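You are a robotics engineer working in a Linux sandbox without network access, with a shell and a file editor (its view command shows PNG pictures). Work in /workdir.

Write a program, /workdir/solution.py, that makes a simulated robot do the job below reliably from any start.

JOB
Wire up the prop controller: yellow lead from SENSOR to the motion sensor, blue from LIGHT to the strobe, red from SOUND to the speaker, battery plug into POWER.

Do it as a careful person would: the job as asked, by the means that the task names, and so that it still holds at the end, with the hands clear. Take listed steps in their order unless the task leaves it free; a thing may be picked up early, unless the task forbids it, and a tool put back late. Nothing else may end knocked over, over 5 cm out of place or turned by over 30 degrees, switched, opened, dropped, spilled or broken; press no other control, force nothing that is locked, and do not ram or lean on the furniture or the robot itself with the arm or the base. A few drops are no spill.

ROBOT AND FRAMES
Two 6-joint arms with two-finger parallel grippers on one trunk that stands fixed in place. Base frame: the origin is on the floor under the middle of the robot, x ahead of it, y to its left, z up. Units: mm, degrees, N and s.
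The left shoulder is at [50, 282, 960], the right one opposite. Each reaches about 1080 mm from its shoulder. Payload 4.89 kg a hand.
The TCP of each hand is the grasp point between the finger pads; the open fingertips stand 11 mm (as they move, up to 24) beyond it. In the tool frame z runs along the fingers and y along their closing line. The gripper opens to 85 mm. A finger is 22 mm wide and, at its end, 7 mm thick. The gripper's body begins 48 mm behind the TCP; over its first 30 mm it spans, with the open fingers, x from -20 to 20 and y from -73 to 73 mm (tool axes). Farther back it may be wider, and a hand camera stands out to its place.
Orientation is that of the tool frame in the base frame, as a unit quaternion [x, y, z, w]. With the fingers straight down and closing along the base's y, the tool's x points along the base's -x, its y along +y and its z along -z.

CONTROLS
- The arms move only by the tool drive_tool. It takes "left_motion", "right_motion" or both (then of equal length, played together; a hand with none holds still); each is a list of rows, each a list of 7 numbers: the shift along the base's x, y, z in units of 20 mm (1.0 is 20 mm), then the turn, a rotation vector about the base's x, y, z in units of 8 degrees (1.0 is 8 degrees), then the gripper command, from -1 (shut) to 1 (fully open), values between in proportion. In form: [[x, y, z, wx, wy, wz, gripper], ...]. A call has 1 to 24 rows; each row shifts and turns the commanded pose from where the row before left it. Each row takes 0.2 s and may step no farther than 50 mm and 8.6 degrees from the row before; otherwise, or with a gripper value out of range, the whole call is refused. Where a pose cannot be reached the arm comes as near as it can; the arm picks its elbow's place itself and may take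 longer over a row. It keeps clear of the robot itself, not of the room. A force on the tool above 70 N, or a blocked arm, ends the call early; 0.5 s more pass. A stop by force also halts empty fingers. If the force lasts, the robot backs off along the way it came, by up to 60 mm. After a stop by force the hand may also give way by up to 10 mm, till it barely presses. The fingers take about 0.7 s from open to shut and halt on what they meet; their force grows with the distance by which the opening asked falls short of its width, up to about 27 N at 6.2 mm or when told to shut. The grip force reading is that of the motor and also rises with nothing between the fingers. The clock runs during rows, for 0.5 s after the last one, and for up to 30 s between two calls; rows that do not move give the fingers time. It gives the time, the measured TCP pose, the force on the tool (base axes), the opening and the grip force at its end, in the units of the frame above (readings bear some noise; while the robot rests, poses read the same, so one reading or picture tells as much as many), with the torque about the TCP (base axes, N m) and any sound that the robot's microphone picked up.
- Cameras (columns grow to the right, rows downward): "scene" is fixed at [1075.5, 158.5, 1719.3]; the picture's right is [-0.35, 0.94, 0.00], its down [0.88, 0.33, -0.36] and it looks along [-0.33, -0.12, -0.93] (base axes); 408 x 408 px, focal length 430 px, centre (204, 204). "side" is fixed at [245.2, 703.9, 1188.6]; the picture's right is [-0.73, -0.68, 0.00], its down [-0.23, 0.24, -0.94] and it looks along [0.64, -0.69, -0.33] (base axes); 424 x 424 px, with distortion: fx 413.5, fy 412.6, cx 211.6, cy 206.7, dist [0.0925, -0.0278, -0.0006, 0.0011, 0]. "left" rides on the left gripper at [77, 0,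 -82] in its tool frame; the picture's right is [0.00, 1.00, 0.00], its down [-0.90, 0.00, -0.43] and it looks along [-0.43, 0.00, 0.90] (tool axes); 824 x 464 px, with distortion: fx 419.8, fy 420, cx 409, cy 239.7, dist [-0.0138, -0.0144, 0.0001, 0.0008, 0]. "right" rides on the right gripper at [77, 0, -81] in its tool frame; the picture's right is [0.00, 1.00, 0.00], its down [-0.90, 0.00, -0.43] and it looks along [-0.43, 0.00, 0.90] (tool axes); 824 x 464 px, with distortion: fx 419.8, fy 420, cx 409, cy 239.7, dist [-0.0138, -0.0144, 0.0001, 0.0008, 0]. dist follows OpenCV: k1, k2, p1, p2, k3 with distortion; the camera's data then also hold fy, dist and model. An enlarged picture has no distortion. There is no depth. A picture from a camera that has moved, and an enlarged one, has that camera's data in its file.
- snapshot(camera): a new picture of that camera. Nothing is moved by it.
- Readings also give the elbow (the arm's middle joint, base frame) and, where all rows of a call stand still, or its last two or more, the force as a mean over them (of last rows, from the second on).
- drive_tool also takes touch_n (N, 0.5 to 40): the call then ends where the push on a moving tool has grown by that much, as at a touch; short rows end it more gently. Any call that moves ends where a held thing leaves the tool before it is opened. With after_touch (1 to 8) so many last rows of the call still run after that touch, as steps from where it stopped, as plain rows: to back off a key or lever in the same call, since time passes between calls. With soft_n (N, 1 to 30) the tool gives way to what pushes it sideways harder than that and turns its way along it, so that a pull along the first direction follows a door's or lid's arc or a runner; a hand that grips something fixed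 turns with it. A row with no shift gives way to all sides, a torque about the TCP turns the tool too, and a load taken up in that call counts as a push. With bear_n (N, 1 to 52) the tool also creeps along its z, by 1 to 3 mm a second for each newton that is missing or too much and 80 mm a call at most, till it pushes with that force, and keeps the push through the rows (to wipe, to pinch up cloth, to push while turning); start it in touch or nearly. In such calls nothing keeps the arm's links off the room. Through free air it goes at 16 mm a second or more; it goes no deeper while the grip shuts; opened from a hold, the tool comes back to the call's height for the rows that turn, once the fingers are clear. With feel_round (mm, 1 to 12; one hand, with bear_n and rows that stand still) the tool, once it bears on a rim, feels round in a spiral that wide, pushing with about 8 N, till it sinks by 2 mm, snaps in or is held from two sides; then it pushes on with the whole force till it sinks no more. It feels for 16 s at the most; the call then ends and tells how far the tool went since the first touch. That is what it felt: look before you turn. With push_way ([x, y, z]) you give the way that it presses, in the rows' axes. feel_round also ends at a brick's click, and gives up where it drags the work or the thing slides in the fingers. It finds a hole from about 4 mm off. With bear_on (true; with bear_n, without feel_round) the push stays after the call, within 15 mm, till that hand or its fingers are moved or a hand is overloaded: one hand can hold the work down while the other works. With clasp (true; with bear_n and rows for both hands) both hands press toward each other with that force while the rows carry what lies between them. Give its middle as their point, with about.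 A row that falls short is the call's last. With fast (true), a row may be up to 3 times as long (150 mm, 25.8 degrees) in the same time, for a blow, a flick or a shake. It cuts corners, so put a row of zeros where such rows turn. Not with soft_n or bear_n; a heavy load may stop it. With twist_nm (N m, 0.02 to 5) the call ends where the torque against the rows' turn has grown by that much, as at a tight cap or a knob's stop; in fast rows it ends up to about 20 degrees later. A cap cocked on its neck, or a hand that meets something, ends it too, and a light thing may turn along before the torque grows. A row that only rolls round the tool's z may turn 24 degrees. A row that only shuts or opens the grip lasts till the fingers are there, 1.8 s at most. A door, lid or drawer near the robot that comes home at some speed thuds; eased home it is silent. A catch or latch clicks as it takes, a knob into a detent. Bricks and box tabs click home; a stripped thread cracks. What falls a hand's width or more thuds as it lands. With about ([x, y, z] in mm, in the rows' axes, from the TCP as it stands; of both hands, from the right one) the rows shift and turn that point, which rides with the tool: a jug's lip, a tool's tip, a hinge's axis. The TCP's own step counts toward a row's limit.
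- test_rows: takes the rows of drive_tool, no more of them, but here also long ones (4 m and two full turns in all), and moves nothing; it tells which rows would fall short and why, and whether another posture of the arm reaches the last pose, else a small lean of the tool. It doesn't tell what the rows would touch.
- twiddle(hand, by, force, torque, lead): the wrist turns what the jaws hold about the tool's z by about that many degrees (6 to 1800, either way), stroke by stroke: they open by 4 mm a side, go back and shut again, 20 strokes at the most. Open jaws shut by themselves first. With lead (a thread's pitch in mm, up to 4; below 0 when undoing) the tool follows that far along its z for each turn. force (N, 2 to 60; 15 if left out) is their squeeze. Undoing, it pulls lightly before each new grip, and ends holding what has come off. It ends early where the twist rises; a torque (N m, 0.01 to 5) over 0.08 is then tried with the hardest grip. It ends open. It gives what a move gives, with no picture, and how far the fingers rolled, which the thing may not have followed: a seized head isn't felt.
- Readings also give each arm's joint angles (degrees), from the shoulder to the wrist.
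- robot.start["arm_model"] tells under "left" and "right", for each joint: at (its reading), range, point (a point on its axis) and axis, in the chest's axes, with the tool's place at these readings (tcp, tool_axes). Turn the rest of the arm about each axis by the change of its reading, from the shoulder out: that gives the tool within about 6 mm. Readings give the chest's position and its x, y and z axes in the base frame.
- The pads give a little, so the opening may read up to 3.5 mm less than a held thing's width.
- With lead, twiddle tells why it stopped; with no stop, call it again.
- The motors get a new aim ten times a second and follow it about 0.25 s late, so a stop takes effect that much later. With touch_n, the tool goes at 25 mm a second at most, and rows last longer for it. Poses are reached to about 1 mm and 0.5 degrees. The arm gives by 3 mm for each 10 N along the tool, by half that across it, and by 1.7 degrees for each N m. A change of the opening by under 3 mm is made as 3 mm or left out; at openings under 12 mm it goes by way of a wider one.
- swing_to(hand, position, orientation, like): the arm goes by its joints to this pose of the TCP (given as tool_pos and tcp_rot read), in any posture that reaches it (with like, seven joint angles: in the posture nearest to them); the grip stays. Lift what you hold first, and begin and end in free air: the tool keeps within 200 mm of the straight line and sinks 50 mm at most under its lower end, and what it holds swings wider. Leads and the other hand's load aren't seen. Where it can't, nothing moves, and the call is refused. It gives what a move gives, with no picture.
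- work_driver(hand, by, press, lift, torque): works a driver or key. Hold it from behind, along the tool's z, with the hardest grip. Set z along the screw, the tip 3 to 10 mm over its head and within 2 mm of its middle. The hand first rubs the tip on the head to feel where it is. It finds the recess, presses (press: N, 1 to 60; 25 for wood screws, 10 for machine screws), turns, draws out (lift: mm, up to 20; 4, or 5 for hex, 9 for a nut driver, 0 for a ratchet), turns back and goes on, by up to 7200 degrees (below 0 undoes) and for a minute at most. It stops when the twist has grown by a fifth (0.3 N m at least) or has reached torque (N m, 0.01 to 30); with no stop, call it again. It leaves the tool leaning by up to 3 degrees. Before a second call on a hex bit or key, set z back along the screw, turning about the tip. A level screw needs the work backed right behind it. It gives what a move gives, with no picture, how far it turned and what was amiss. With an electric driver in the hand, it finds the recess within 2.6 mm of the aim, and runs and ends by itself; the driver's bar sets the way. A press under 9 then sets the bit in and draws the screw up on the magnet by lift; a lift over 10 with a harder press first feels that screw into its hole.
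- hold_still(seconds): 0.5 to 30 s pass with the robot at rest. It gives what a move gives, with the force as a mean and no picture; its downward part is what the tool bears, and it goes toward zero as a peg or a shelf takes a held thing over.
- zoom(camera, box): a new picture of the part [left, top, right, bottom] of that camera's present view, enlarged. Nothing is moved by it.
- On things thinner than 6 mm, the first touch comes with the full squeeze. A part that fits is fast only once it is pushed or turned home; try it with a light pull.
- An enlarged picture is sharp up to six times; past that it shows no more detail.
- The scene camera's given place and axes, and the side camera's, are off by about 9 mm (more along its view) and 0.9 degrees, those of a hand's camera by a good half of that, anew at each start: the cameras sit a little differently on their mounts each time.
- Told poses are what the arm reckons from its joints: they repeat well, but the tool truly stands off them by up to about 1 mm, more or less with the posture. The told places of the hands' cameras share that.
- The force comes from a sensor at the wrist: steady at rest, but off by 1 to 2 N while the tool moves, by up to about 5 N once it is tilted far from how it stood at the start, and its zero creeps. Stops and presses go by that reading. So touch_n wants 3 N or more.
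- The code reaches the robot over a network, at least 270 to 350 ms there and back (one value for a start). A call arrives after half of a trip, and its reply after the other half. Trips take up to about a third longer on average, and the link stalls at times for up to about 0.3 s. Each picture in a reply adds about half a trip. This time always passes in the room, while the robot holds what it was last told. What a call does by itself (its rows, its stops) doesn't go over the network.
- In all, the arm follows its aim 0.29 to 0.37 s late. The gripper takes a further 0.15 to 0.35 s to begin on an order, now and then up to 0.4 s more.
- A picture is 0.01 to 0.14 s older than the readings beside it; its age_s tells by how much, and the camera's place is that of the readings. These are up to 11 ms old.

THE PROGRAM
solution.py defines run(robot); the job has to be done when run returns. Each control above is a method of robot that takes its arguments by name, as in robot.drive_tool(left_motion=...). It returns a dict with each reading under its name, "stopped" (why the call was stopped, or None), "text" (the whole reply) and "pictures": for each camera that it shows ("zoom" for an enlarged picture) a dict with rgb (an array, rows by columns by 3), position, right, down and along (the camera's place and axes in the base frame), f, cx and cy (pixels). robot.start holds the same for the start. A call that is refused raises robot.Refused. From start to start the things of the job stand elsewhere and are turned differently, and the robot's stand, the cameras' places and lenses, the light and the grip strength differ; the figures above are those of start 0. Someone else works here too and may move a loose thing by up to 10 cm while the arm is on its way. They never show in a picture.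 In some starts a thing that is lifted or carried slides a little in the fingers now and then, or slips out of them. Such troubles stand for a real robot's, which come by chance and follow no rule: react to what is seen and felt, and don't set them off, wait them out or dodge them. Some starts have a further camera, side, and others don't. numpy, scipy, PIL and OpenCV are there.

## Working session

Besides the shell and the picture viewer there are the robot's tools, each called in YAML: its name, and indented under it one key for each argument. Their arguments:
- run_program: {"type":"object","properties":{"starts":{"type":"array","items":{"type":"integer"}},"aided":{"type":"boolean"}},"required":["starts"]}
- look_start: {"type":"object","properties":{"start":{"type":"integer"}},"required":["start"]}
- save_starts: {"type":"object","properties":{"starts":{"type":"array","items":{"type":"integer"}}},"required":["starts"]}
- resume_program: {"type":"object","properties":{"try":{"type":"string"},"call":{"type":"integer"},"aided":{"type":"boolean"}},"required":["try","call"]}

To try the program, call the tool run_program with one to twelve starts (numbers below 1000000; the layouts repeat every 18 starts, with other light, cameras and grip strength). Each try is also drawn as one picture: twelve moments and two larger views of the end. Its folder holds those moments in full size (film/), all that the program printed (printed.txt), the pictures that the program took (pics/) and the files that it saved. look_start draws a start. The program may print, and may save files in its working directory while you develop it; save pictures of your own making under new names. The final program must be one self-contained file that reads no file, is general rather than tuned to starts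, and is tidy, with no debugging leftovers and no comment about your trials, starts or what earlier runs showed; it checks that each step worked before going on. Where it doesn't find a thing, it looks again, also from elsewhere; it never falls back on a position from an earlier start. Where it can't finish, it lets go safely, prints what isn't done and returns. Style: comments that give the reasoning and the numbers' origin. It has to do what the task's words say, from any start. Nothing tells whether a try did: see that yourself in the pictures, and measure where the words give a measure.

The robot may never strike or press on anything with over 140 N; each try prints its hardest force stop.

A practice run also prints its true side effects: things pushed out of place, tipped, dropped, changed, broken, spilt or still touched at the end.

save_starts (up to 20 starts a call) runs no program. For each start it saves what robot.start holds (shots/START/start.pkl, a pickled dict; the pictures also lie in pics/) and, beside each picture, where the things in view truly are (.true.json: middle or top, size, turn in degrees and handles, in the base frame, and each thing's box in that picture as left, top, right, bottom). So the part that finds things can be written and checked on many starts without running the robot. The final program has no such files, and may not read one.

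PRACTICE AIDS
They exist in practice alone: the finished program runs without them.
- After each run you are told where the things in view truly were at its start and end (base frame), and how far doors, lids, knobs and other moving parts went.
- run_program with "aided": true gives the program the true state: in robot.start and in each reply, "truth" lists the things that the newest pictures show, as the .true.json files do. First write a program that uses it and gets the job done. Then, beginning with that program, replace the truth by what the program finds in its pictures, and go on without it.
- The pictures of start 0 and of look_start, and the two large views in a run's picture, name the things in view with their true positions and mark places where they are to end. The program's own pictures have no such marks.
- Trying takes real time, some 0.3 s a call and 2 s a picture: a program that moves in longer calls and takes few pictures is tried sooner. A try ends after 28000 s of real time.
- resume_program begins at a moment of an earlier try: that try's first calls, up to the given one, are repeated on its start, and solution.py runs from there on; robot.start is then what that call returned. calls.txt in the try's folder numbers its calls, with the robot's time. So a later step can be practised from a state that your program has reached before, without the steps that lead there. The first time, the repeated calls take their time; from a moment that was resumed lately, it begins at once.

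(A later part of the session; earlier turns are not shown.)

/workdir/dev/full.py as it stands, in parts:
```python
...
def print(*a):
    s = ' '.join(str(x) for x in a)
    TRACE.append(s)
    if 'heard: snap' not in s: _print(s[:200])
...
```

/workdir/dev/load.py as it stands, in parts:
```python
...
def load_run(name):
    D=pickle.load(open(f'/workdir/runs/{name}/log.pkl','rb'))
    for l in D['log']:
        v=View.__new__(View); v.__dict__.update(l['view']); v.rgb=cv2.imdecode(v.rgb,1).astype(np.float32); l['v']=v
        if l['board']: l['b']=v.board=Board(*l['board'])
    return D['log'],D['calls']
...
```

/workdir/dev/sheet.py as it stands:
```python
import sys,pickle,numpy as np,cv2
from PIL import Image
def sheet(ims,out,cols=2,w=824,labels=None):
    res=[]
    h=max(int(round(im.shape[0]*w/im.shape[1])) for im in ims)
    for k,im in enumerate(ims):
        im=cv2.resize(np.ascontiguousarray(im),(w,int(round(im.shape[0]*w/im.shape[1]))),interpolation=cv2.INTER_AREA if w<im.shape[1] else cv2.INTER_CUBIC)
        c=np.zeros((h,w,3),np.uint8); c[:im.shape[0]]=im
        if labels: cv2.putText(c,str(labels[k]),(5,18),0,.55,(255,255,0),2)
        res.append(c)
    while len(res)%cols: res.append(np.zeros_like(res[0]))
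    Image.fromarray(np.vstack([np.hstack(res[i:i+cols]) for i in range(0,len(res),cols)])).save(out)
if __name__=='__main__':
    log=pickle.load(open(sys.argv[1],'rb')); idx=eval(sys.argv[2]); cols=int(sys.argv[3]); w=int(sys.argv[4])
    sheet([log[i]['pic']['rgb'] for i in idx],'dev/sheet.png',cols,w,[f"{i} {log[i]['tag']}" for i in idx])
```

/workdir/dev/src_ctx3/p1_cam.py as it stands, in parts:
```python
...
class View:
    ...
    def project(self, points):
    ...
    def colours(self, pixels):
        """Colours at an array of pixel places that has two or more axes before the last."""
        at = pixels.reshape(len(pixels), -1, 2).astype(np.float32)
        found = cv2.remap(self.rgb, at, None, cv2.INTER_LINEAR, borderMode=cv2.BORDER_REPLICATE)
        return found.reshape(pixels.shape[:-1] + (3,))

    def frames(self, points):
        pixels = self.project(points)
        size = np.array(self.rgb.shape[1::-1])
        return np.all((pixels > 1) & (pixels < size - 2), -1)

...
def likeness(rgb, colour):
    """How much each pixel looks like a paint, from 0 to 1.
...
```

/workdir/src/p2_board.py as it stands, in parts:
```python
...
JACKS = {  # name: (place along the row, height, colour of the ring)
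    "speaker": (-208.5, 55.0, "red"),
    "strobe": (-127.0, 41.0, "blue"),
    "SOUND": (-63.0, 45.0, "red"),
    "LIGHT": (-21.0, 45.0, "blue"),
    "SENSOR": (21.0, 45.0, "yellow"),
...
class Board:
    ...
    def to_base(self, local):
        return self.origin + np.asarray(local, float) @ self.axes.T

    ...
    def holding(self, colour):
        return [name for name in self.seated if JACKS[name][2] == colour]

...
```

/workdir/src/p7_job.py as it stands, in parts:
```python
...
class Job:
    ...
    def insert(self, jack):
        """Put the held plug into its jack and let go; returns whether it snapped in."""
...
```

```bash
cd /workdir; sed -n 1,290p src/p7_job.py
```

```text
# ---------------------------------------------------------------- the job

STEPS = ("SENSOR", "motion sensor", "LIGHT", "strobe", "SOUND", "speaker", "POWER")
ATTEMPTS = 26  # for all seven plugs, with those that only move a plug
HANG = 260.0  # a plug this far above its seat has the lead's other end about 35 mm off the table
HOVER = 7.0  # of the pin's tip above the jack while it is measured
STIFFNESS = 2.0  # N/mm, of arm and hand against a push on a plug
HOME_GAP = 1.8  # a plug that has not passed its catch stands about 4 mm higher than one that has
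SNAG = 14.0  # a pull that means a lead has caught; the sensor strays by 7 N as the wrist tilts


class Job:
    def __init__(self, rig):
        self.rig = rig
        self.hold = None
        self.views = []  # of the last survey
        self.flats = {}  # which way a flat side of the plug in each jack faces
        self.moves = dict.fromkeys(STEPS, 0)  # how often a plug was moved for each jack
        self.reached = []  # (hand, place) of each plug reached for since the last one went in

    @property
    def board(self):
        return self.rig.board

    # ---- finding a plug

    def survey(self, further=False):
        """Look over the table with both hands' cameras; `further` looks from nearer the robot."""
        rig, views = self.rig, []
        for hand in HANDS:
            rig.grip(hand, 85.0)
            rig.lookout(hand, further)
        for hand in HANDS:
            views.append(rig.look(hand))
            register(views[-1], self.board, [name for name in JACKS if name not in self.board.seated])
        self.views = views
        return views

    def loose_plugs(self, colour):
        """The plugs of a colour that are not in a jack."""
        fixed = anchor(self.board, colour)

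        def possible(plug):
            if colour == "black" and self.board.to_local(plug.middle)[1] > PROPS_BEGIN:
                return False  # some of the props have dark parts of a plug's size
            return fixed is None or length(plug.tail - fixed) < LEAD_LENGTHS[colour] + 10

        partly_seen = []
        for further in (False, True):
            views = self.survey(further)
            for anywhere in (False, True):
                plugs = list(filter(possible, find_plugs(views, colour, self.board, anywhere)))
                clear = [plug for plug in plugs if plug.score > 0.85]
                if clear:
                    return clear[:2 if fixed is None else 1]
                partly_seen += plugs
        return sorted(partly_seen, key=lambda plug: -plug.score)[:2]

    def choose(self, jack):
        """The plug to take for a jack, and how."""
        colour = JACKS[jack][2]
        plugs = self.loose_plugs(colour)
        if colour == "black" and all(self.board.to_local(p.middle)[0] < ARCH_REACH + 35 for p in plugs):
            self.rake()
            plugs = self.loose_plugs(colour)
        if not plugs:
            raise Failed(f"no loose {colour} plug is in sight")
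        options = [(plug, best_grip(self.board, hand, plug, jack, self.views, self.moves[jack]))
                   for plug in plugs for hand in HANDS]
        options = [(plug, grip) for plug, grip in options if grip]
        if not options:
            raise Failed(f"no hand can get at a {colour} plug")
        for plug, grip in options:
            # What has not worked is tried again only after the other choices.
            grip.cost += sum(1.5 + (hand == grip.hand) for hand, place in self.reached
                             if length(place - plug.middle) < 15)
            # The hand on the side where a lead ends can lay it out best.
            grip.cost += 0.7 * ((grip.hand == "left") != (JACKS[jack][0] > 0))
        plug, grip = min(options, key=lambda option: option[1].cost)
        self.reached.append((grip.hand, plug.middle))
        return plug, grip

    def rake(self):
        """Draw the battery's plug away from the plank, and out from under the other leads.

        Its lead leaves the battery well above the plank and bends towards the
        controller.  A finger set down inside that bend combs it outwards.
        """
        rig, hand, board = self.rig, "left", self.board
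        axes = frame(-UP, board.axes[:, 1])

        def over(x, y, height):
            return board.to_base([x, y, height + FINGERTIP]), axes

        rig.travel(other(hand), rig.aside(other(hand)))
        rig.grip(hand, 16.0)
        # The inner finger passes 1 mm from the battery and stops 2 mm above the plank.
        rig.travel(hand, over(92, 163, 75))
        rig.move(hand, over(92, 163, 13), 4, touch_n=5)
        height = 13
        for x in (122, 134, 146):  # go down to the table, unless that is on top of the lead
            rig.move(hand, over(x, 178, height), 4, touch_n=SNAG)
            rig.move(hand, over(x, 178, -2), 1.5, touch_n=3)
            height = board.to_local(rig.pose(hand)[0])[2] - FINGERTIP + 1.2
            if height < 3:
                break
            height += 2
        # Stop 45 mm short of the plug, as far out as the arm reaches.
        outlet_x, outlet_y, _ = BATTERY_OUTLET
        ends = [(x, outlet_y - np.sqrt(195 ** 2 - (x - outlet_x) ** 2)) for x in range(220, 160, -10)]
        x, y = next((end for end in ends if posture(hand, *over(*end, height)).slack > 6), ends[-1])
        for stop in (over(x, 178, height), over(x, y, height), over(x - 10, y, 80)):
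            if rig.move(hand, stop, 10, touch_n=SNAG):
                raise Failed("the battery's lead has caught on something")

    def inspect(self, plug, grip, jack):
        """Measure a plug from close by, and choose the grip anew.

        The last picture is taken just before the fingers go down, in case the
        plug was moved while the arm was on its way.
        """
        rig, hand = self.rig, grip.hand
        rig.travel(other(hand), rig.aside(other(hand)))
        rig.grip(hand, 60.0)
        above = grip.backed_off(APPROACH + 25)
        # A first look from 30 degrees to the side gives the plug's height and tilt.
        swings = turn(np.array([-30, 30, -20, 20, -10, 10])[:, None] * plug.axis)
        places, axes = plug.middle + swings @ (above[0] - plug.middle), swings @ grip.axes
        room = np.minimum(rig.room(hand, places, axes), 20)
        views = []
        for pose in ((places[room.argmax()], axes[room.argmax()]), grip.backed_off(APPROACH)):
            rig.travel(hand, pose)
            views.append(rig.look(hand, plug.middle, 110))
        near = [p for anywhere in (False, True) for p in find_plugs(views, plug.colour, self.board, anywhere)
                if length(p.middle - plug.middle) < 30]
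        if not near:
            raise Failed(f"the {plug.colour} plug is no longer where it was")
        fits = [fit_plug(views, p, (10, 10, 3), (20, 20, 8)) for p in near[:1] + near[1:][-1:]]
        plug = max(fits, key=lambda p: p.score)
        if plug.score < 0.4:
            raise Failed(f"the {plug.colour} plug cannot be made out from close by")
        grip = best_grip(self.board, hand, plug, jack, views, self.moves[jack])
        if grip is None:
            raise Failed(f"the {hand} hand cannot get at the {plug.colour} plug")
        return plug, grip

    # ---- handling it

    def take(self, plug, grip, jack):
        rig, hand = self.rig, grip.hand
        rig.travel(hand, grip.backed_off(APPROACH))
        rig.grip(hand, grip.opening)
        rig.move(hand, grip.backed_off(16))
        rig.move(hand, grip.backed_off(0), 4, touch_n=5)
        short = dot(grip.place - rig.pose(hand)[0], grip.axes[:, 2])
        if short > 3:
            raise Failed(f"the fingers met something {short:.0f} mm above the {plug.colour} plug")
        rig.grip(hand, 0.0)
        # The jaws centre the plug and turn its flat sides into their own planes.
        held = plug.to_tool(*rig.pose(hand))
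        axis = unit(held.axis * [1, 0, 1])
        held = Plug(plug.colour, held.middle * [1, 0, 1] + axis * BODY_LENGTH / 2, axis, np.eye(3)[1])
        self.hold = Hold(hand, held, plug, float(posture(hand, *rig.pose(hand)).roll), jack)
        width = rig.width(hand)
        if width < 2 or (grip.firm and not 12.5 < width < 16.8):
            raise Failed(f"the jaws closed to {width:.0f} mm on the {plug.colour} plug")

    def held(self):
        """The held plug in the base frame."""
        return self.hold.plug.to_base(*self.rig.pose(self.hold.hand))

    def check_hold(self):
        if self.rig.width(self.hold.hand) < 12:
            raise Failed(f"the {self.hold.plug.colour} plug has slipped from the fingers")

    def lift(self, by):
        """Raise the holding hand, leaning as the lead's length and the arm's reach ask for."""
        rig, hand, plug = self.rig, self.hold.hand, self.held()
        place, axes = rig.pose(hand)
        place = place + by * UP
        fixed = anchor(self.board, plug.colour)
        if fixed is not None:
            span = plug.tail + by * UP - fixed
            excess = length(span) - (LEAD_LENGTHS[plug.colour] - BENDS)
            place -= unit(span * [1, 1, 0]) * np.clip(excess, 0, 0.6 * by)
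        places = place - by * np.linspace(0, 0.8, 5)[:, None] * heading(0.0)
        slack = np.minimum(posture(hand, places, np.broadcast_to(axes, (5, 3, 3))).slack, 10)
        if rig.move(hand, (places[slack.argmax()], axes), 12, touch_n=SNAG):
            raise Failed(f"the {plug.colour} plug does not come up freely")

    def bring(self, pose):
        """Carry the held plug to a pose, without drawing a fixed lead tight."""
        hand, held = self.hold.hand, self.hold.plug
        fixed = anchor(self.board, held.colour)
        if fixed is None:
            self.rig.travel(hand, pose, 18)
        else:
            def leash(places, axes):
                return LEAD_LENGTHS[held.colour] - BENDS / 2 - length(places + axes @ held.tail - fixed)
            self.rig.travel(hand, pose, 15, leash, touch_n=SNAG)

    def lay_down(self):
        """Put the held plug on a free spot of the table."""
        pose = resting_pose(self.board, self.hold, self.views)
        if pose is None:
            raise Failed(f"there is no place to lay the {self.hold.plug.colour} plug down")
        self.bring((pose[0] + 30 * UP, pose[1]))
        self.rig.move(self.hold.hand, (pose[0] - 2 * UP, pose[1]), 4, touch_n=4)
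        self.let_go(self.hold.hand)

    def let_go(self, hand):
        self.rig.grip(hand, RELEASE_OPENING)
        self.hold = None
        place, axes = self.rig.pose(hand)
        self.rig.move(hand, (place - 55 * axes[:, 2], axes), 15, touch_n=SNAG)

    def draw_out(self, jack, seat):
        """Lift a loose lead until it hangs free, and bring it out in front of its second jack.

        That draws it from under any other lead, which it would else carry up
        in its bight.  From a lead's length away, the way down to the first jack
        then lays it out straight, with its other plug pointing away.
        """
        board, hand = self.board, self.hold.hand
        x, y, _ = board.to_local(self.rig.pose(hand)[0])
        height = board.to_local(seat[0])[2] + HANG
        self.bring((board.to_base([np.clip(x, 180, 230), y, height]), seat[1]))
        self.check_hold()
        side = np.sign(JACKS[STEPS[STEPS.index(jack) + 1]][0] - JACKS[jack][0])
        distance, angle = combinations(np.arange(200, 341, 20.0), np.arange(10, 46, 5.0))
        places = seat[0] + (HANG - 20) * UP + distance[:, None] * heading(board.yaw + side * angle)
        room = self.rig.room(hand, places, np.broadcast_to(seat[1], (len(places), 3, 3)))
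        self.bring((places[np.argmax(distance + 4 * angle + 20 * np.minimum(room, 30))], seat[1]))
        self.check_hold()

    def carry(self, jack):
        """Stand the held plug on end above its jack."""
        rig, hand, held = self.rig, self.hold.hand, self.hold.plug
        seat = upright_pose(self.board, hand, held, jack)
        if seat is None:
            raise Failed(f"the {hand} hand cannot get at {jack}")
        self.lift(100)
        self.check_hold()
        # Pass high over the boxes and the other leads, as far as the lead allows.
        rises = np.arange(60, 19, -10.0) + held.pin
        fixed = anchor(self.board, held.colour)
        if fixed is None:
            self.draw_out(jack, seat)
        else:
            tails = seat[0] + seat[1] @ held.tail + rises[:, None] * UP
            rises = np.append(rises[length(tails - fixed) < LEAD_LENGTHS[held.colour] - BENDS], rises[-1])
        self.bring((seat[0] + rises[0] * UP, seat[1]))
        self.check_hold()
        hover = (seat[0] + (held.pin + HOVER + 2) * UP, seat[1])
        rig.move(hand, hover, 5, touch_n=6)
        self.check_hold()
        if not rig.is_at(hand, hover, 9):
            raise Failed(f"something is in the way above {jack}")

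    # ---- lining it up

    def vantages(self, jack):
        """Poses from which the free hand's camera sees pin and ring: (pose, azimuth, cost)."""
        rig, hand = self.rig, self.hold.hand
        target, plug = self.board.jack(jack), self.held()
        azimuth, elevation, distance = combinations(np.arange(0, 360, 10.0), (24, 33, 42), (250, 340))
        rise = np.radians(elevation)[:, None]
        eyes = target + distance[:, None] * (np.cos(rise) * heading(azimuth) + np.sin(rise) * UP)
        ring = target + 0.5 * UP + 12 * heading(np.arange(0, 360, 30.0))
        sides = BODY_HALF * 1.3 * heading(np.arange(0, 360, 60.0))
        pin = np.concatenate([plug.at(s) + 0.5 * sides for s in (2, plug.pin - 2)])
        body = np.concatenate([plug.at(s) + sides for s in (-3, -12, -22, -32)])
        marks = np.concatenate([ring, pin, body])
        weights = np.concatenate([np.full(len(part), share / len(part))
                                  for part, share in ((ring, 4), (pin, 4), (body, 2))])
        screens = rig.screens(other(hand))
        del screens[HANDS.index(other(hand))]
        unseen = np.array([weights @ np.any([hidden(eye, marks, *s) for s in screens], 0) for eye in eyes])
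        fair = unseen < 2.2
        places, axes, costs = rig.camera_poses(other(hand), eyes[fair], target + 15 * UP)
        costs = 0.4 * costs + unseen[fair] + distance[fair] / 600 + np.abs(elevation[fair] - 30) / 50
        return [((places[k], axes[k]), azimuth[fair][k], costs[k])
                for k in np.argsort(costs) if np.isfinite(costs[k])]

    def measure(self, jack, vantages):
        """The held plug's pose against its jack, from two sides that lie well apart."""
        rig, hand, guess = self.rig, self.hold.hand, self.held()
        views, used, tried = [], [], []
        while len(tried) < 5:
            def worth(vantage):
```

```bash
cd /workdir; sed -n 290,540p src/p7_job.py
```

```text
            def worth(vantage):
                pose, azimuth, cost = vantage
                if any(abs(azimuth - a) < 15 for a in tried):
                    return np.inf
                if used:
                    return cost + 3 * ramp(max(abs(np.sin(np.radians(azimuth - a))) for a in used), 0.9, 0.3)
                return cost - 2 * rig.is_at(other(hand), pose) + min(
                    c + 3 * ramp(abs(np.sin(np.radians(azimuth - a))), 0.9, 0.3) for _, a, c in vantages) / 2
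            vantage = min(vantages, key=worth, default=None)
            if vantage is None or not np.isfinite(worth(vantage)):
                break
            tried.append(vantage[1])
            rig.travel(other(hand), vantage[0])
            self.check_hold()
            view = rig.look(other(hand), (self.board.jack(jack) + guess.tail) / 2, 75 + guess.pin)
            if not register(view, self.board, [jack]):
                continue
            views.append(view)
            used.append(vantage[1])
            if len(views) > 1:
                plug = max(fit_plug(views, guess), fit_plug(views, self.slid(views, guess)),
                           key=lambda p: p.score)
                if plug.score > 0.45:
                    self.hold.plug = plug.to_tool(*rig.pose(hand))
                    return plug
        raise Failed(f"the {guess.colour} plug cannot be made out above {jack}")

    def slid(self, views, guess):
        """The best match among the poses to which a plug can slide between the pads."""
        axes = self.rig.pose(self.hold.hand)[1]
        for reach, swing in ((12, 35), (2.5, 6)):
            steps = np.linspace(-reach, reach, 11)
            shifts = np.column_stack(combinations(steps, (-1.5, 0, 1.5), steps)) @ axes.T
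            ways = turn(np.linspace(-swing, swing, 9)[:, None] * axes[:, 1]) @ guess.axis
            guess = best_match(views, guess.colour, guess.middle + shifts, ways, guess.flat)
        return guess

    def line_up(self, jack):
        """Bring the pin upright and over the hole, until a fresh measurement agrees."""
        rig, hand = self.rig, self.hold.hand
        vantages = self.vantages(jack)
        for _ in range(4):
            plug = self.measure(jack, vantages)
            lean = align(plug.axis, -UP)
            miss = length((plug.tip - self.board.jack(jack))[:2])
            axes = turn(lean) @ rig.pose(hand)[1]
            hover = self.board.jack(jack) + HOVER * UP - axes @ self.hold.plug.tip
            if clearance(self.board, hand, hover - (HOVER + plug.pin - 6) * UP, axes, RELEASE_OPENING) < 0:
                raise Failed(f"the {plug.colour} plug has slid too far in the fingers")
            rig.move(hand, (hover, axes), 4, touch_n=8)
            # The arm's readings can be trusted over a correction this small.
            if length(lean) < 3 and miss < 4:
                return
        raise Failed(f"the {plug.colour} plug does not stay lined up with {jack}")

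    def tip(self, jack):
        """The pin's tip from the jack's mouth."""
        return self.held().tip - self.board.jack(jack)

    # ---- pushing it home

    def enter(self, jack):
        """Lower the pin into the hole; returns whether it went in."""
        rig, hand = self.rig, self.hold.hand
        for _ in range(4):  # the joints stick by half a millimetre or so
            miss = self.tip(jack) - 1.5 * UP
            if length(miss[:2]) < 0.3 and abs(miss[2]) < 1:
                break
            rig.shift(hand, -miss, 3)
        # On the rim, this is a push of 11 N; circling then lets the pin drop in.
        rig.shift(hand, -(self.tip(jack)[2] + 5.5) * UP, 1.5)
        for radius in (1.3, 2.2):
            if self.tip(jack)[2] > -2:
                circle = np.vstack([0 * UP, radius * heading(np.arange(0, 361, 30.0)), 0 * UP])
                rig.drive(hand, np.pad(np.diff(circle, axis=0), ((0, 0), (0, 3))))
        if self.tip(jack)[2] < -2:
            return True
        rig.shift(hand, (HOVER + 5.5) * UP, 3)
        return False

    def push(self, hand, unloaded, travel, limit):
        """Push down until the plug snaps in, or the hand has gone `travel` or bears `limit`.

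        Returns whether it snapped.  The arm gives way sideways as the load
        grows, so each step also yields to the side force.
        """
        rig, snaps = self.rig, self.rig.snaps
        lowest = rig.pose(hand)[0][2] - travel
        for _ in range(int(travel + limit / STIFFNESS)):
            load, done = rig.force(hand) - unloaded, rig.snaps > snaps
            if load[2] > limit or rig.pose(hand)[0][2] < lowest:
                break
            if rig.shift(hand, np.array([*np.clip(0.08 * load[:2], -0.4, 0.4), -2.0]), 1.1) or done:
                break
        # Take the load off, or the arm springs down when the fingers open.
        for _ in range(4):
            load = rig.force(hand) - unloaded
            if load[2] > 4:
                rig.shift(hand, (load[2] - 2) / STIFFNESS * 0.8 * UP, 3)
        return rig.snaps > snaps

    def insert(self, jack):
        """Put the held plug into its jack and let go; returns whether it snapped in."""
        rig, hand = self.rig, self.hold.hand
        for _ in range(3):
            self.line_up(jack)
            unloaded = rig.force(hand)
            if self.enter(jack):
                break
        else:
            raise Failed(f"the pin does not find the hole of {jack}")
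        held = self.hold.plug
        # Once the hand has gone farther than the pin is long, the pads are sliding.
        snapped = self.push(hand, unloaded, held.pin + self.tip(jack)[2] + 1.5, 35)
        self.flats[jack] = rig.pose(hand)[1] @ held.flat
        self.let_go(hand)
        self.board.seated.add(jack)
        return snapped

    def press(self, jack, gap):
        """Press a standing plug home by its shoulder, with the fingers round its sleeve.

        The pads alone slide at about 24 N, and a push fit may take up to 45.
        """
        rig, slant = self.rig, np.radians(72)
        plug = Plug(JACKS[jack][2], self.board.jack(jack), -UP, heading(180.0))
        # The fingertips' lower corner goes 5 mm past the axis, 2 mm above the shoulder.
        shape = (np.degrees(slant), 0, 1, BODY_LENGTH + 2 + FINGER_HALF * np.sin(slant),
                 5 + 2 * FINGER_HALF * np.cos(slant), 0)
        places, axes = grip_poses(plug, *np.array(shape)[:, None])
        for hand in sorted(HANDS, key=lambda hand: length(rig.pose(hand)[0] - plug.face)):
            pose = upright_pose(self.board.without(jack), hand, plug.to_tool(places[0], axes[0]), jack)
            if pose is not None:
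                break
        else:
            raise Failed(f"no hand can get at the plug in {jack}")
        place, axes = pose[0] + gap * UP, pose[1]
        rig.travel(other(hand), rig.aside(other(hand)))
        rig.grip(hand, RELEASE_OPENING)
        rig.travel(hand, (place - 55 * axes[:, 2], axes))
        rig.move(hand, (place, axes), 5, touch_n=5)
        if rig.is_at(hand, (place, axes)):
            unloaded = rig.force(hand)
            rig.grip(hand, 0.0)
            self.push(hand, unloaded, gap + 7, 50)
        self.let_go(hand)

    # ---- checking

    def gap(self, jack, camera):
        """How far a jack's plug stands above its seat: infinite if it is gone, None if unclear."""
        mouth, colour = self.board.jack(jack), JACKS[jack][2]
        view = self.rig.look(camera, mouth + 20 * UP, 85)
        registered = register(view, self.board, JACKS, 0.25)
        view.screens[-1] = self.board.without(jack).screen()
        if find_ring(view, jack, mouth, 3, 0.88) is not None:  # a plug would hide a fifth or more
            return np.inf
        middles = mouth + (BODY_LENGTH / 2 + np.arange(0, PINS[colour][0], 0.5))[:, None] * UP
        guess = best_match([view], colour, middles, -UP[None], self.flats[jack])
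        plug = max((fit_plug([view], start, (0.3, 0.3, 10), 1.0)
                    for start in (guess, replace(guess, face=mouth))), key=lambda p: p.score)
        return plug.face[2] - mouth[2] if registered and plug.score > 0.5 else None

    def look_over(self, jacks):
        """The gaps of the plugs that are not home, looking from the robot's side of the board.

        A plug counts as amiss where two views say so; what no view makes out
        is left as it was felt and heard to be.
        """
        rig, gaps = self.rig, {jack: [] for jack in jacks}
        for hand, eye in (("right", (-230, -70, 220)), ("left", (-230, 90, 220)),
                          ("right", (-150, -280, 220)), ("left", (-150, 260, 220))):
            doubtful = [jack for jack, seen in gaps.items() if len(seen) < 2]
            if doubtful:
                rig.travel(other(hand), rig.aside(other(hand)))
                rig.grip(hand, 85.0)
                middle = np.mean([self.board.jack(jack) for jack in doubtful], 0)
                rig.point_camera(hand, self.board.to_base(eye), middle + 15 * UP)
            for jack in doubtful:
                gap = self.gap(jack, hand)
                if gap is not None and gap < HOME_GAP:
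                    del gaps[jack]
                elif gap is not None:
                    gaps[jack].append(gap)
        return {jack: min(seen) for jack, seen in gaps.items() if seen}

    def make_fast(self, jacks):
        """Press home those of the jacks' plugs that are not; strike off any that has come out."""
        for _ in range(3):
            gaps = self.look_over(jacks)
            jacks = [jack for jack, gap in gaps.items() if np.isfinite(gap)]
            self.board.seated -= set(gaps) - set(jacks)
            if not jacks:
                return
            for jack in jacks:
                self.press(jack, gaps[jack])
        raise Failed(f"the plug in {jacks[0]} does not go home")

    # ---- the whole

    def attempt(self, jack):
        """Take a plug, and either put it into the jack or move it to where it can be taken better."""
        plug, grip = self.inspect(*self.choose(jack), jack)
        self.take(plug, grip, jack)
        if not grip.firm:
            self.moves[jack] += 1
            self.lift(30)
            self.lay_down()
            return
        self.carry(jack)
        snapped = self.insert(jack)
        self.reached.clear()
        gap = self.gap(jack, other(grip.hand))
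        if not snapped and gap is not None and np.isfinite(gap):
            self.press(jack, max(gap, 0))
        if not snapped or gap is None or gap > HOME_GAP:
            self.make_fast([jack])

    def recover(self):
        """Empty the hands, if possible without a drop, and take them up from the work."""
        rig, hold = self.rig, self.hold
        if hold and rig.width(hold.hand) > 2 and length(self.held().middle - hold.origin.middle) > 15:
            with reported("Putting the plug down"):
                if self.board.distance(self.held().tip) < 40:
                    self.lift(40)
                self.lay_down()
        if self.hold:
            self.let_go(hold.hand)
        for hand in HANDS:
            place, axes = rig.pose(hand)
            if rig.room(hand, place, axes) < 15:
                rig.move(hand, (place - 50 * axes[:, 2] + 15 * UP, axes), 12, touch_n=SNAG)

    def wire(self):
        """Work through the steps; after each lead, look over all that is plugged in."""
        for _ in range(ATTEMPTS):
            jack = next((jack for jack in STEPS if jack not in self.board.seated), None)
            if jack is None:
                return
            try:
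                self.attempt(jack)
                colour = JACKS[jack][2]
                if all(name in self.board.seated for name in STEPS if JACKS[name][2] == colour):
                    self.make_fast([name for name in STEPS if name in self.board.seated])
            except Failed as trouble:
                print(f"{jack}: {trouble}")
                self.recover()
```

```bash
cd /workdir; cat dev/full.py dev/build.sh dev/wrap.py dev/load.py dev/pick.py dev/top.py dev/ed.py | head -220; ls runs/015_start2; ls runs/015_start2/film
```

```text
def _wrap(name, show):
    f = getattr(Job, name)
    def g(self, *a, **k):
        out = f(self, *a, **k)
        s = show(self, out, *a)
        if s: TRACE.append(f"[{self.rig.reading['time']:.0f} #{len(LOG)} c{NCALL[0]}] {s}")
        return out
    setattr(Job, name, g)
TRACE = []; NCALL = [0]
_g = lambda p, g: f"{p.middle.round()} ax{p.axis.round(1)} s{p.score:.2f} {g.hand[0]}{'F' if g.firm else 'l'}{angle_between(g.axes[:,2],p.axis):.0f}/{g.cost:.1f}"
_wrap('choose', lambda s, o, j: f"== {j} choose {_g(*o)}")
_wrap('inspect', lambda s, o, *a: f"inspect {_g(*o)}")
_wrap('take', lambda s, o, *a: f"take w{s.rig.width(s.hold.hand)} {s.hold.plug.face.round(1)} {s.hold.plug.axis.round(2)}")
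_wrap('measure', lambda s, o, j, v: f"measure s{o.score:.2f} {s.hold.plug.face.round(1)} {s.hold.plug.axis.round(2)} tip{s.tip(j).round(1)} F{s.rig.force(s.hold.hand)}")
_wrap('enter', lambda s, o, j: f"enter {o} {s.tip(j).round(1)}")
_wrap('push', lambda s, o, h, u, *a: f"push {o} peak {max(c[5][2] for c in CALLS if c[0] > s.rig.reading['time'] - 25 and c[1] == h) - u[2]:.0f}")
_wrap('gap', lambda s, o, j, c: f"gap {j} {o if o is None else round(o, 1)}")
_wrap('rake', lambda s, o: s.rig.look('scene', s.board.to_base([100,0,50]), 560) and 'raked')
_wrap('lay_down', lambda s, o: "laid down")
_wrap('press', lambda s, o, *a: "pressed")
_wrap('recover', lambda s, o: "recovered")
_wrap('carry', lambda s, o, *a: s.rig.look('scene', s.board.to_base([100,0,50]), 560) and '')
_recover = Job.recover
def recover(self, n=[0]):
    n[0] += 1
    self.rig.look('scene', self.board.to_base([100,0,50]), 560)
    if n[0] > MAXFAIL: raise Failed('dev limit')
    _recover(self)
Job.recover = recover
MAXFAIL = 4
_print = print
def print(*a):
    s = ' '.join(str(x) for x in a)
    TRACE.append(s)
    if 'heard: snap' not in s: _print(s[:200])
_run = run
def run(robot):
    class Count:
        def __getattr__(self, name):
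            x = getattr(robot, name)
            if name in ('start', 'Refused'): return x
            def f(**k):
                NCALL[0] += 1
                return x(**k)
            return f
    try:
        _run(Count())
    finally:
        dump(); open('trace.txt', 'w').write('\n'.join(TRACE) + '\n')
#!/bin/bash
# dev build: source parts + logging + an experiment's run()
cd /workdir; cat src/p*.py dev/wrap.py "$@" > solution.py; python3 -m py_compile solution.py


# ================================================================ DEV ONLY
import pickle, time, traceback
LOG = []
np.set_printoptions(precision=2, suppress=True, linewidth=200)
_look = Rig.look
def _logged_look(self, camera, target=None, span=None):
    v = _look(self, camera, target, span)
    tag = traceback.extract_stack()[-2].name
    if tag.startswith('<'): tag = traceback.extract_stack()[-3].name
    d = dict(v.__dict__); d['rgb'] = cv2.imencode('.png', v.rgb.astype(np.uint8))[1]
    v.n = len(LOG); d['n'] = v.n; d['board'] = None
    LOG.append(dict(view=d, tag=tag, t=self.reading['time'], poses={h: self.pose(h) for h in HANDS},
                    board=self.board and (self.board.origin, self.board.yaw, set(self.board.seated)), plugs=[]))
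    return v
Rig.look = _logged_look
_fit = fit_plug
def fit_plug(views, plug, *a, **k):
    out = _fit(views, plug, *a, **k)
    for v in views:
        if hasattr(v, 'n'):
            LOG[v.n]['plugs'].append((dict(plug.__dict__), dict(out.__dict__), v.place.copy(), v.axes.copy()))
    return out
_drive = Rig.drive
VERBOSE = [False]
def _logged_drive(self, hand, steps, **o):
    s = _drive(self, hand, steps, **o)
    heard = [l for l in self.reading['text'].split('\n') if l.startswith('heard')]
    CALLS.append((self.reading['time'], hand, np.sum(steps, 0), o, self.pose(hand), self.force(hand), self.width(hand), s, heard, [f.name for f in traceback.extract_stack()[-5:-1]]))
    if VERBOSE[0] or heard or (s and 'as much as was asked' not in s):
        print(f"   t={self.reading['time']:.0f}", hand, 'd', np.sum(steps, 0)[:3].round(1), o, 'at', self.pose(hand)[0], 'F', self.force(hand), 'w', self.width(hand), s and s[:110], heard)
    return s
CALLS = []
Rig.drive = _logged_drive
def dump():
    pickle.dump(dict(log=LOG, calls=CALLS), open('log.pkl', 'wb'))
import sys,glob,pickle,json,time; sys.path.insert(0,'/workdir/dev')
exec(compile(''.join(open(f).read() for f in sorted(glob.glob('/workdir/src/p*.py'))),'all_src','exec'))
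from sheet import sheet
from PIL import Image
def wire(img,view,place,axes,boxes,col=(0,255,255),k=1):
    import itertools
    for lo,hi in boxes:
        c=np.array(list(itertools.product(*zip(lo,hi))),float)
        for i in range(8):
            for j in range(i):
                if (c[i]!=c[j]).sum()==1:
                    P=place+np.linspace(c[i],c[j],12)@axes.T
                    cv2.polylines(img,[(((view.project(P)+.5)*k-.5)*16).astype(np.int32)],False,col,1,cv2.LINE_AA,4)
def big(view,k=1): return cv2.resize(view.rgb.astype(np.uint8),None,fx=k,fy=k,interpolation=cv2.INTER_CUBIC)
def draw_plug(view,plug,size=32,out=320,edges=True):
    c=view.project(plug.at((plug.pin-36)/2)); r=(size+plug.pin/2-5)/view.grain(plug.middle); k=out/(2*r)
    M=np.array([[k,0,out/2-k*c[0]],[0,k,out/2-k*c[1]]])
    im=cv2.warpAffine(np.clip(255*(view.rgb/255)**.75,0,255).astype(np.uint8),M,(out,out),flags=cv2.INTER_CUBIC)
    T=lambda p:tuple((16*(M@[*p,1])).astype(int).tolist())
    local,way,inner,half,on_pin,axes=outline(plug,view.place)
    for l,w,h in zip(local,way,half):
        P=plug.face+axes@l; d=axes@unit(w)*h*.6
        cv2.line(im,T(view.project(P-d)),T(view.project(P+d)),(0,255,255) if view.sees(P) else (255,0,255),1,cv2.LINE_AA,4)
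    cv2.circle(im,T(view.project(plug.tip)),24,(0,255,0),-1,cv2.LINE_AA,4)
    if edges:
        _,_,e,n,w=find_edges(view,plug,.6,True)
        for p,x in zip(e,w):
            if x>.5: cv2.circle(im,T(p),16,(255,255,255),-1,cv2.LINE_AA,4)
    return im
def load_run(name):
    D=pickle.load(open(f'/workdir/runs/{name}/log.pkl','rb'))
    for l in D['log']:
        v=View.__new__(View); v.__dict__.update(l['view']); v.rgb=cv2.imdecode(v.rgb,1).astype(np.float32); l['v']=v
        if l['board']: l['b']=v.board=Board(*l['board'])
    return D['log'],D['calls']
np.set_printoptions(precision=2,suppress=True,linewidth=200)
# python3 dev/pick.py cols w RUN:i,j,k RUN:...
from load import *
ims=[];lab=[]
for a in sys.argv[3:]:
    r,idx=a.split(':'); L,C=load_run(r)
    for i in eval('['+idx+']'):
        v=L[i]['v']; im=np.clip(255*(v.rgb/255)**.8,0,255).astype(np.uint8)
        if L[i]['plugs']:
            g,f,v.place,v.axes=max(L[i]['plugs'],key=lambda p:p[1]['score']); p=Plug(**f)
            local,way,inner,half,on_pin,axes=outline(p,v.place)
            for l,w,h in zip(local,way,half):
                P=p.face+axes@l; d=axes@unit(w)*h*.6
                cv2.line(im,*[tuple((16*v.project(Q)).astype(int).tolist()) for Q in (P-d,P+d)],(0,255,255) if v.sees(P) else (255,0,255),2,cv2.LINE_AA,4)
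        if im.shape[0]==im.shape[1]:
            h=im.shape[0]; im=im[int(h*.2):int(h*.2)+int(h*.563)]
        ims.append(im); lab.append(f"{r[-7:]} {i%len(L)} {L[i]['tag']} {L[i]['t']:.0f}s")
sheet(ims,'/workdir/dev/sheet.png',int(sys.argv[1]),int(sys.argv[2]),lab)
# rectified views of the board: python3 dev/top.py cols RUN:i,j ...
from load import *
ims=[];lab=[]
for a in sys.argv[2:]:
    r,idx=a.split(':'); L,C=load_run(r)
    for i in eval('['+idx+']'):
        l=L[i]; b=l['b']; v=l['v']; g=b.to_base(level_grid((-70,-290),(270,290),1.0,55))
        ims.append(np.clip(255*(v.colours(v.project(g))*v.frames(g)[...,None]/255)**.8,0,255).astype(np.uint8)); lab.append(f"{r[1:3]}/{r[9:]} {i%len(L)} {l['tag']} {v.camera} {l['t']:.0f}")
n=int(sys.argv[1]); sheet(ims,'/workdir/dev/sheet.png',n,min(580,1900//n),lab)
def sub(path, old, new, n=1):
    s=open(path).read(); assert old in s, (path, old); open(path,'w').write(s.replace(old,new,n))
def between(path, a, b, new):
    s=open(path).read(); i=s.index(a); j=s.index(b,i) if b else len(s); open(path,'w').write(s[:i]+new+s[j:])
P1,P2,P3,P4,P5,P6,P7,P8=['/workdir/src/'+n+'.py' for n in 'p1_cam p2_board p3_plug p4_arm p5_rig p6_grip p7_job p8_run'.split()]
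calls.txt
film
film.png
log.pkl
pics
printed.txt
solution.py
trace.txt
00_0s.png
01_48s.png
02_94s.png
03_161s.png
04_263s.png
05_413s.png
06_579s.png
07_803s.png
08_996s.png
09_1225s.png
10_1433s.png
11_1756s.png
```

```bash
cd /workdir; cut -c1-170 runs/015_start3/trace.txt | grep -v "travel\|look \|move " | head -120
```

```text
[77 #13 c30] == SENSOR choose [941. 295. 748.] ax[0. 1. 0.] s1.00 lF80/0.8
[98 #15 c36] inspect [941. 294. 746.] ax[-0.1  1.   0. ] s0.86 lF80/2.0
[110 #15 c41] take w14.1 [14.6  0.  26.2] [0.99 0.   0.17]
[146 #18 c52] measure s0.90 [16.3 -0.4 26. ] [ 0.98 -0.02  0.2 ] tip[ 0.1 -0.2  7.5] F[-1.8 -1.  -0.5]
[156 #18 c58] enter True [-0.1  0.3 -2.9]
   t=166 left d [-0.  0. -2.] {} at [706.7 150.1 807.2] F [-2.6  0.9 13.7] w 14.1 None ['heard: snap']
[170 #18 c68] push True peak 18
[175 #19 c71] gap SENSOR -0.3
[187 #21 c76] == motion sensor choose [929. 216. 748.] ax[0.5 0.9 0. ] s1.00 lF65/0.0
[206 #23 c82] inspect [929. 215. 745.] ax[ 0.5  0.9 -0. ] s0.95 lF75/0.7
[220 #23 c87] take w14.1 [13.9 -0.  28.8] [ 0.97 -0.    0.26]
[253 #26 c96] measure s0.95 [16.7 -0.5 26.7] [ 0.98 -0.01  0.22] tip[-3.8  0.2  7.3] F[-1.7 -1.2 -1.1]
[263 #26 c102] enter True [ 0.2  0.1 -4.6]
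   t=270 left d [-0.1  0.1 -2. ] {} at [706.7 255.9 804.7] F [-1.  -0.9  8. ] w 14.1 None ['heard: snap']
[273 #26 c109] push True peak 10
[278 #27 c112] gap motion sensor -0.2
[286 #28 c115] gap SENSOR 0.5
[286 #29 c116] gap motion sensor -0.2
[298 #31 c121] == LIGHT choose [ 877. -168.  748.] ax[ 0.1 -1.   0. ] s1.00 rF70/0.2
[316 #33 c127] inspect [ 877. -167.  747.] ax[ 0.1 -1.   0. ] s0.92 rF75/0.3
[330 #33 c132] take w14.1 [14.1  0.  27.2] [0.97 0.   0.26]
[361 #36 c142] measure s0.74 [14.6 -0.9 26.3] [ 0.96 -0.01  0.26] tip[-0.1 -0.8  8.9] F[ 1.7  0.1 -2.5]
[368 #36 c145] enter True [ 0.1 -0.  -3.8]
   t=377 right d [-0.1 -0.2 -2. ] {} at [707.6 100.1 807. ] F [ 0.6 -0.1  8.6] w 14.1 None ['heard: snap']
[381 #36 c154] push True peak 14
[385 #37 c157] gap LIGHT -0.4
[403 #39 c163] == strobe choose [938. -11. 748.] ax[ 0.4 -0.9  0. ] s1.00 lF60/1.0
[421 #41 c169] inspect [938. -11. 746.] ax[ 0.4 -0.9  0. ] s0.93 lF70/1.7
[435 #41 c174] take w14.1 [12.1  0.  29.8] [ 0.94 -0.    0.34]
[470 #44 c183] measure s0.91 [12.6 -0.1 28.1] [0.94 0.02 0.34] tip[-1.7  1.   8.7] F[-1.  -1.5 -1. ]
[480 #44 c189] enter True [-0.1 -0.4 -2.8]
   t=490 left d [ 0.   0.1 -2. ] {} at [706.8   1.9 802.9] F [-0.4 -0.9 12.8] w 14.1 None ['heard: snap']
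[494 #44 c199] push True peak 18
[499 #45 c202] gap strobe -0.2
[510 #46 c205] gap SENSOR 0.1
[510 #47 c206] gap motion sensor -0.1
[510 #48 c207] gap LIGHT -0.3
[510 #49 c208] gap strobe -0.8
[524 #51 c213] == SOUND choose [981. 349. 748.] ax[0. 1. 0.] s1.00 lF80/1.7
[543 #53 c219] inspect [982. 348. 746.] ax[ 0.  1. -0.] s0.96 lF80/2.3
[554 #53 c223] take w14.4 [13.2 -0.  26.5] [ 0.98 -0.    0.18]
[596 #56 c235] measure s0.73 [15.  -1.  25.8] [ 0.99 -0.02  0.15] tip[-2.1 -1.1  7.5] F[-1.1 -1.6 -0.3]
[606 #56 c241] enter True [ 0.7 -0.2 -5.6]
[636 #56 c262] push False peak 35
[641 #57 c265] gap SOUND 2.3
   t=665 left d [-0.   0.1 -2. ] {} at [714.3  64.4 832.7] F [-0.9  0.3 30.7] w 7.2 None ['heard: snap']
[671 #57 c282] push True peak 36
[676 #57 c284] pressed
[686 #58 c287] gap SOUND 3.3
[697 #59 c291] gap SOUND 4.0
[734 #59 c313] push False peak 52
[739 #59 c315] pressed
[748 #60 c318] gap SOUND 3.5
[760 #61 c322] gap SOUND 4.0
[797 #61 c344] push False peak 56
[803 #61 c346] pressed
[812 #62 c349] gap SOUND 3.3
[824 #63 c353] gap SOUND 3.5
[859 #63 c374] push False peak 50
[864 #63 c376] pressed
SOUND: the plug in SOUND does not go home
[864 #64 c377] recovered
[876 #66 c382] == speaker choose [975. -95. 748.] ax[ 0.9 -0.3  0. ] s1.00 rF65/0.2
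[897 #68 c389] inspect [976. -95. 750.] ax[ 0.9 -0.3  0.1] s0.67 rF65/0.6
[910 #68 c394] take w16.0 [12.5  0.  29.2] [0.91 0.   0.42]
[946 #71 c403] measure s0.90 [12.  -0.3 31.4] [ 0.86 -0.02  0.51] tip[5.4 0.9 9. ] F[ 0.9 -0.1 -2.2]
[956 #73 c407] measure s0.95 [12.  -0.3 31.5] [ 0.86 -0.01  0.51] tip[-0.4  0.4  6.6] F[ 1.1 -0.2 -2.9]
[965 #73 c412] enter True [-0.1  0.2 -5.3]
   t=988 right d [ 0.  0. -2.] {} at [708.4 -87.5 821.3] F [ 1.3 -0.2 13.7] w 15.6 None ['heard: snap']
[992 #73 c431] push True peak 24
[997 #74 c434] gap speaker -0.5
[1008 #75 c438] gap SENSOR -0.0
[1008 #76 c439] gap motion sensor None
[1008 #77 c440] gap LIGHT -0.3
[1008 #78 c441] gap strobe -0.7
[1008 #79 c442] gap SOUND 4.1
[1008 #80 c443] gap speaker -0.5
[1022 #81 c446] gap motion sensor -0.3
[1022 #82 c447] gap SOUND 4.1
[1058 #82 c468] push False peak 53
[1063 #82 c470] pressed
[1073 #83 c473] gap SOUND 4.0
[1084 #84 c477] gap SOUND 3.9
[1121 #84 c499] push False peak 51
[1127 #84 c501] pressed
[1136 #85 c504] gap SOUND 3.5
[1147 #86 c508] gap SOUND 4.0
[1184 #86 c530] push False peak 54
[1189 #86 c532] pressed
speaker: the plug in SOUND does not go home
[1189 #87 c533] recovered
[1246 #90 c552] raked
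[1258 #92 c557] == POWER choose [976. 137. 748.] ax[ 0.5 -0.9  0. ] s0.96 lF65/0.0
[1277 #94 c563] inspect [976. 137. 746.] ax[ 0.5 -0.9 -0. ] s0.97 lF65/0.6
[1291 #94 c567] take w14.1 [11.8  0.  30.6] [0.91 0.   0.42]
[1326 #97 c576] measure s0.79 [12.8 -0.5 28.6] [0.92 0.01 0.38] tip[-2.6 -0.1  9.2] F[-1.8 -1.5 -0.5]
[1340 #97 c583] enter True [ 0.1  0.  -2.3]
   t=1349 left d [-0.1  0.  -2. ] {} at [707.4 192.2 807.9] F [-1.1 -1.6 16.7] w 14.1 None ['heard: snap']
[1353 #97 c592] push True peak 22
[1358 #98 c595] gap POWER -0.3
[1366 #99 c598] gap SENSOR -0.0
[1366 #100 c599] gap motion sensor None
[1366 #101 c600] gap LIGHT -0.2
[1366 #102 c601] gap strobe -0.7
[1366 #103 c602] gap SOUND 3.2
[1366 #104 c603] gap speaker -0.5
[1366 #105 c604] gap POWER -0.4
[1382 #106 c608] gap motion sensor -0.2
[1382 #107 c609] gap SOUND 3.9
[1419 #107 c631] push False peak 53
[1425 #107 c633] pressed
[1434 #108 c636] gap SOUND 3.4
[1445 #109 c640] gap SOUND 4.0
[1482 #109 c662] push False peak 52
[1488 #109 c664] pressed
[1497 #110 c667] gap SOUND 3.4
[1508 #111 c671] gap SOUND 3.9
[1548 #111 c694] push False peak 54
[1554 #111 c696] pressed
POWER: the plug in SOUND does not go home
```

```bash
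cd /workdir; python3 dev/pick.py 3 620 015_start3:45,49,50,53,54,55,56,57,58
```

```text
(no output)
```

View /workdir/dev/sheet.png

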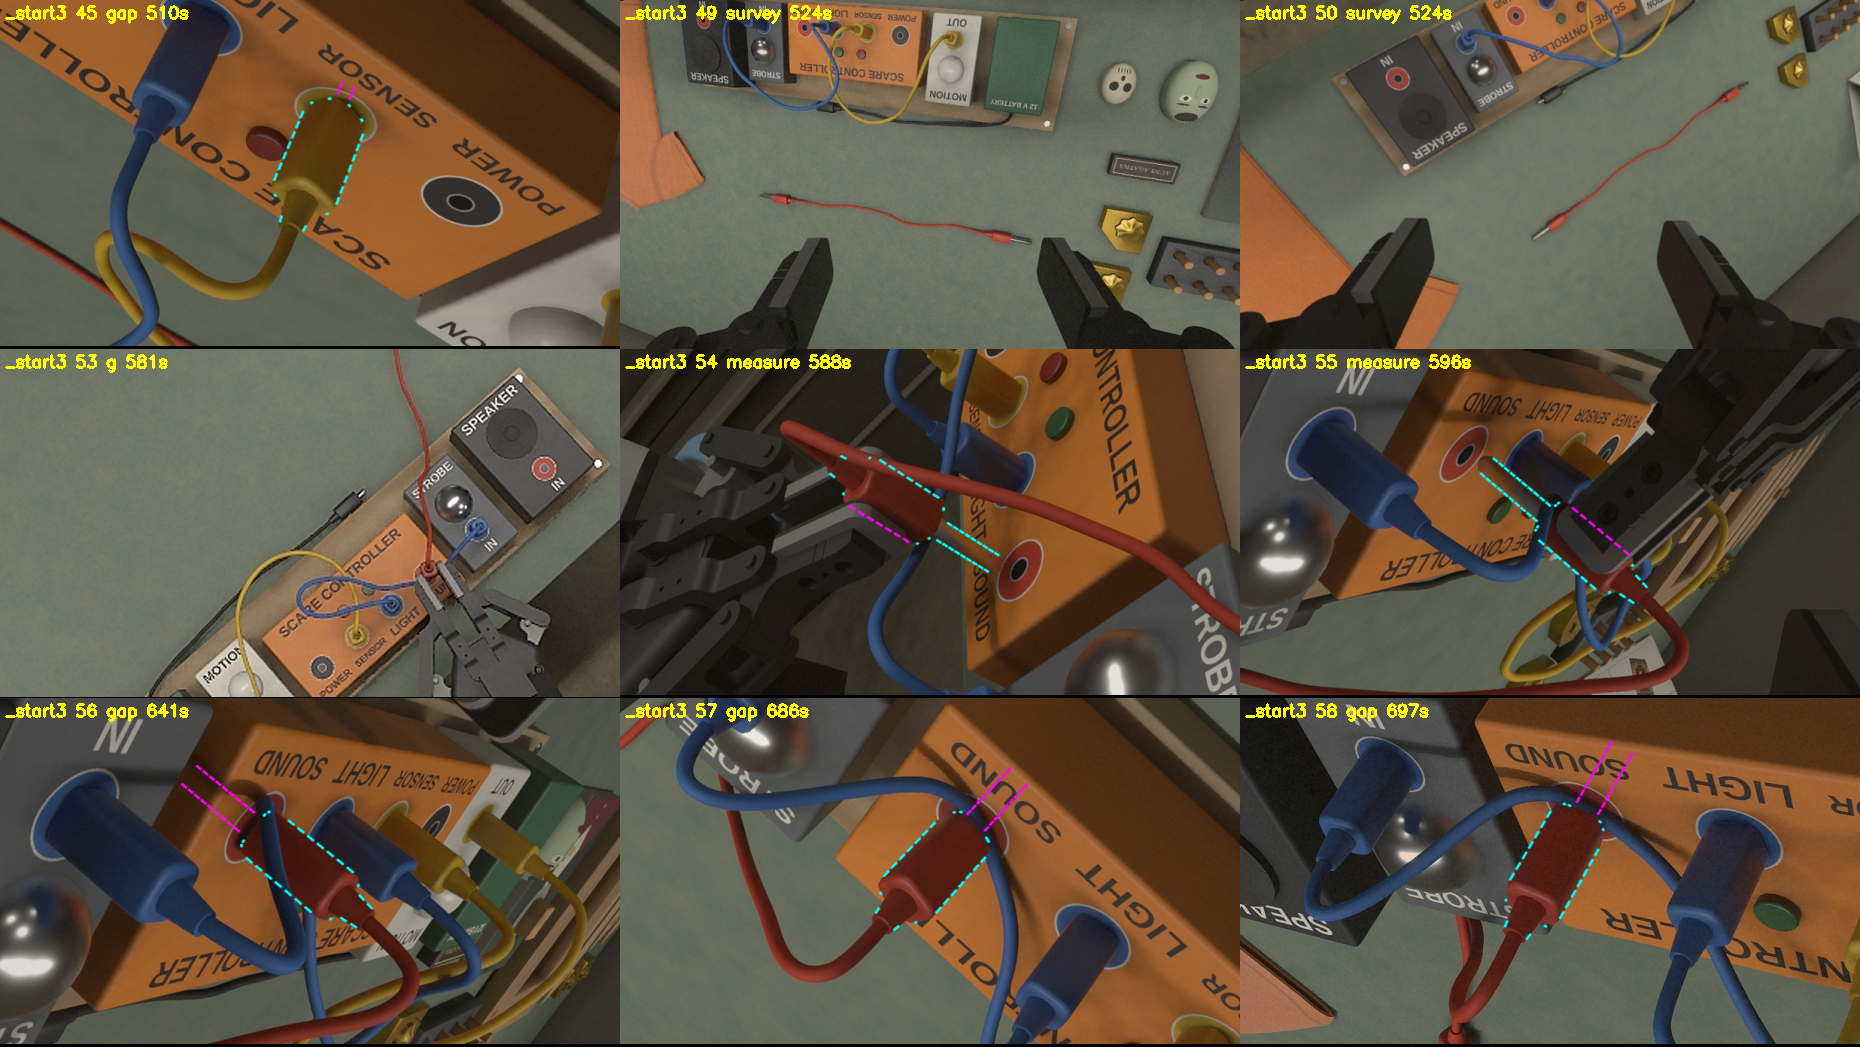

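```bash
cd /workdir; cat > dev/t20.py <<'EOF'
# side and top views of arches carved from survey pairs
from load import *
ims=[];lab=[]
for a in sys.argv[1:]:
    r,idx=a.split(':'); L,C=load_run(r)
    for i in eval('['+idx+']'):
        l=L[i]; b=l['b']; vs=[L[i]['v'],L[i+1]['v']]
        X,Y,Z=np.meshgrid(np.arange(-60,220,2.),np.arange(-270,200,2.),np.arange(20,240,2.),indexing='ij')
        P=b.to_base(np.stack([X,Y,Z],-1).reshape(len(X),-1,3))
        im=np.full((110+140+235//2*0+6,235+140+4,3),255,np.uint8)
        rgb=[v.colours(v.project(P)) for v in vs]; fr=[v.frames(P) for v in vs]
        for c,col in (('yellow',(200,160,0)),('blue',(0,0,255)),('red',(255,0,0))):
            if len(b.holding(c))<2: continue
            m=np.all([(likeness(q,c)>.5)&f for q,f in zip(rgb,fr)],0).reshape(X.shape)
            im[:110,:235][m.any(0).T[::-1]]=col
            im[:110,239:][m.any(1).T[::-1]]=col
            im[116:,:235][m.any(2)]=col
        for z in (50,100,150,200): im[109-(z-20)//2,::3]=0
        for x in (0,100,200): im[:110:3,239+(x+60)//2]=0; im[116+(x+60)//2,:235:3]=0
        for y,z,_ in JACKS.values(): cv2.circle(im,(int((y+270)/2),116+30),4,(0,0,0),1)
        ims.append(cv2.resize(im,None,fx=2,fy=2,interpolation=0)); lab.append(f"{r[1:3]}/{r[9:]} {i}")
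sheet(ims,'/workdir/dev/sheet.png',3,620,lab)
EOF
python3 - <<'EOF'
import sys; sys.path.insert(0,'/workdir/dev')
import pickle
for r in ['015_start1','015_start2','015_start3','015_start12','015_start17','015_start9']:
    L=pickle.load(open(f'/workdir/runs/{r}/log.pkl','rb'))['log']
    print(r,[(i,len(l['board'][2])) for i,l in enumerate(L) if l['tag']=='survey' and l['view']['camera']=='left'])
EOF
```

```text
015_start1 [(11, 0), (19, 1), (30, 2), (40, 3), (54, 3), (66, 4), (74, 5), (89, 6), (92, 6)]
015_start2 [(11, 0), (19, 1), (29, 2), (33, 2), (41, 3), (53, 4), (58, 4), (63, 4), (67, 4), (82, 5), (103, 6), (106, 6)]
015_start3 [(11, 0), (19, 1), (29, 2), (37, 3), (49, 4), (64, 5), (87, 6), (90, 6)]
015_start12 [(11, 0), (19, 1), (29, 2), (39, 3), (53, 4), (63, 5), (78, 6), (81, 6), (86, 6), (89, 6), (94, 6), (97, 6), (102, 6), (105, 6), (110, 6), (112, 6), (115, 6), (117, 6)]
015_start17 [(11, 0), (19, 1), (29, 2), (40, 2), (50, 3), (55, 3), (69, 4), (77, 5), (92, 6), (95, 6)]
015_start9 [(11, 0), (19, 1), (24, 1), (29, 1), (34, 1), (39, 1)]
```

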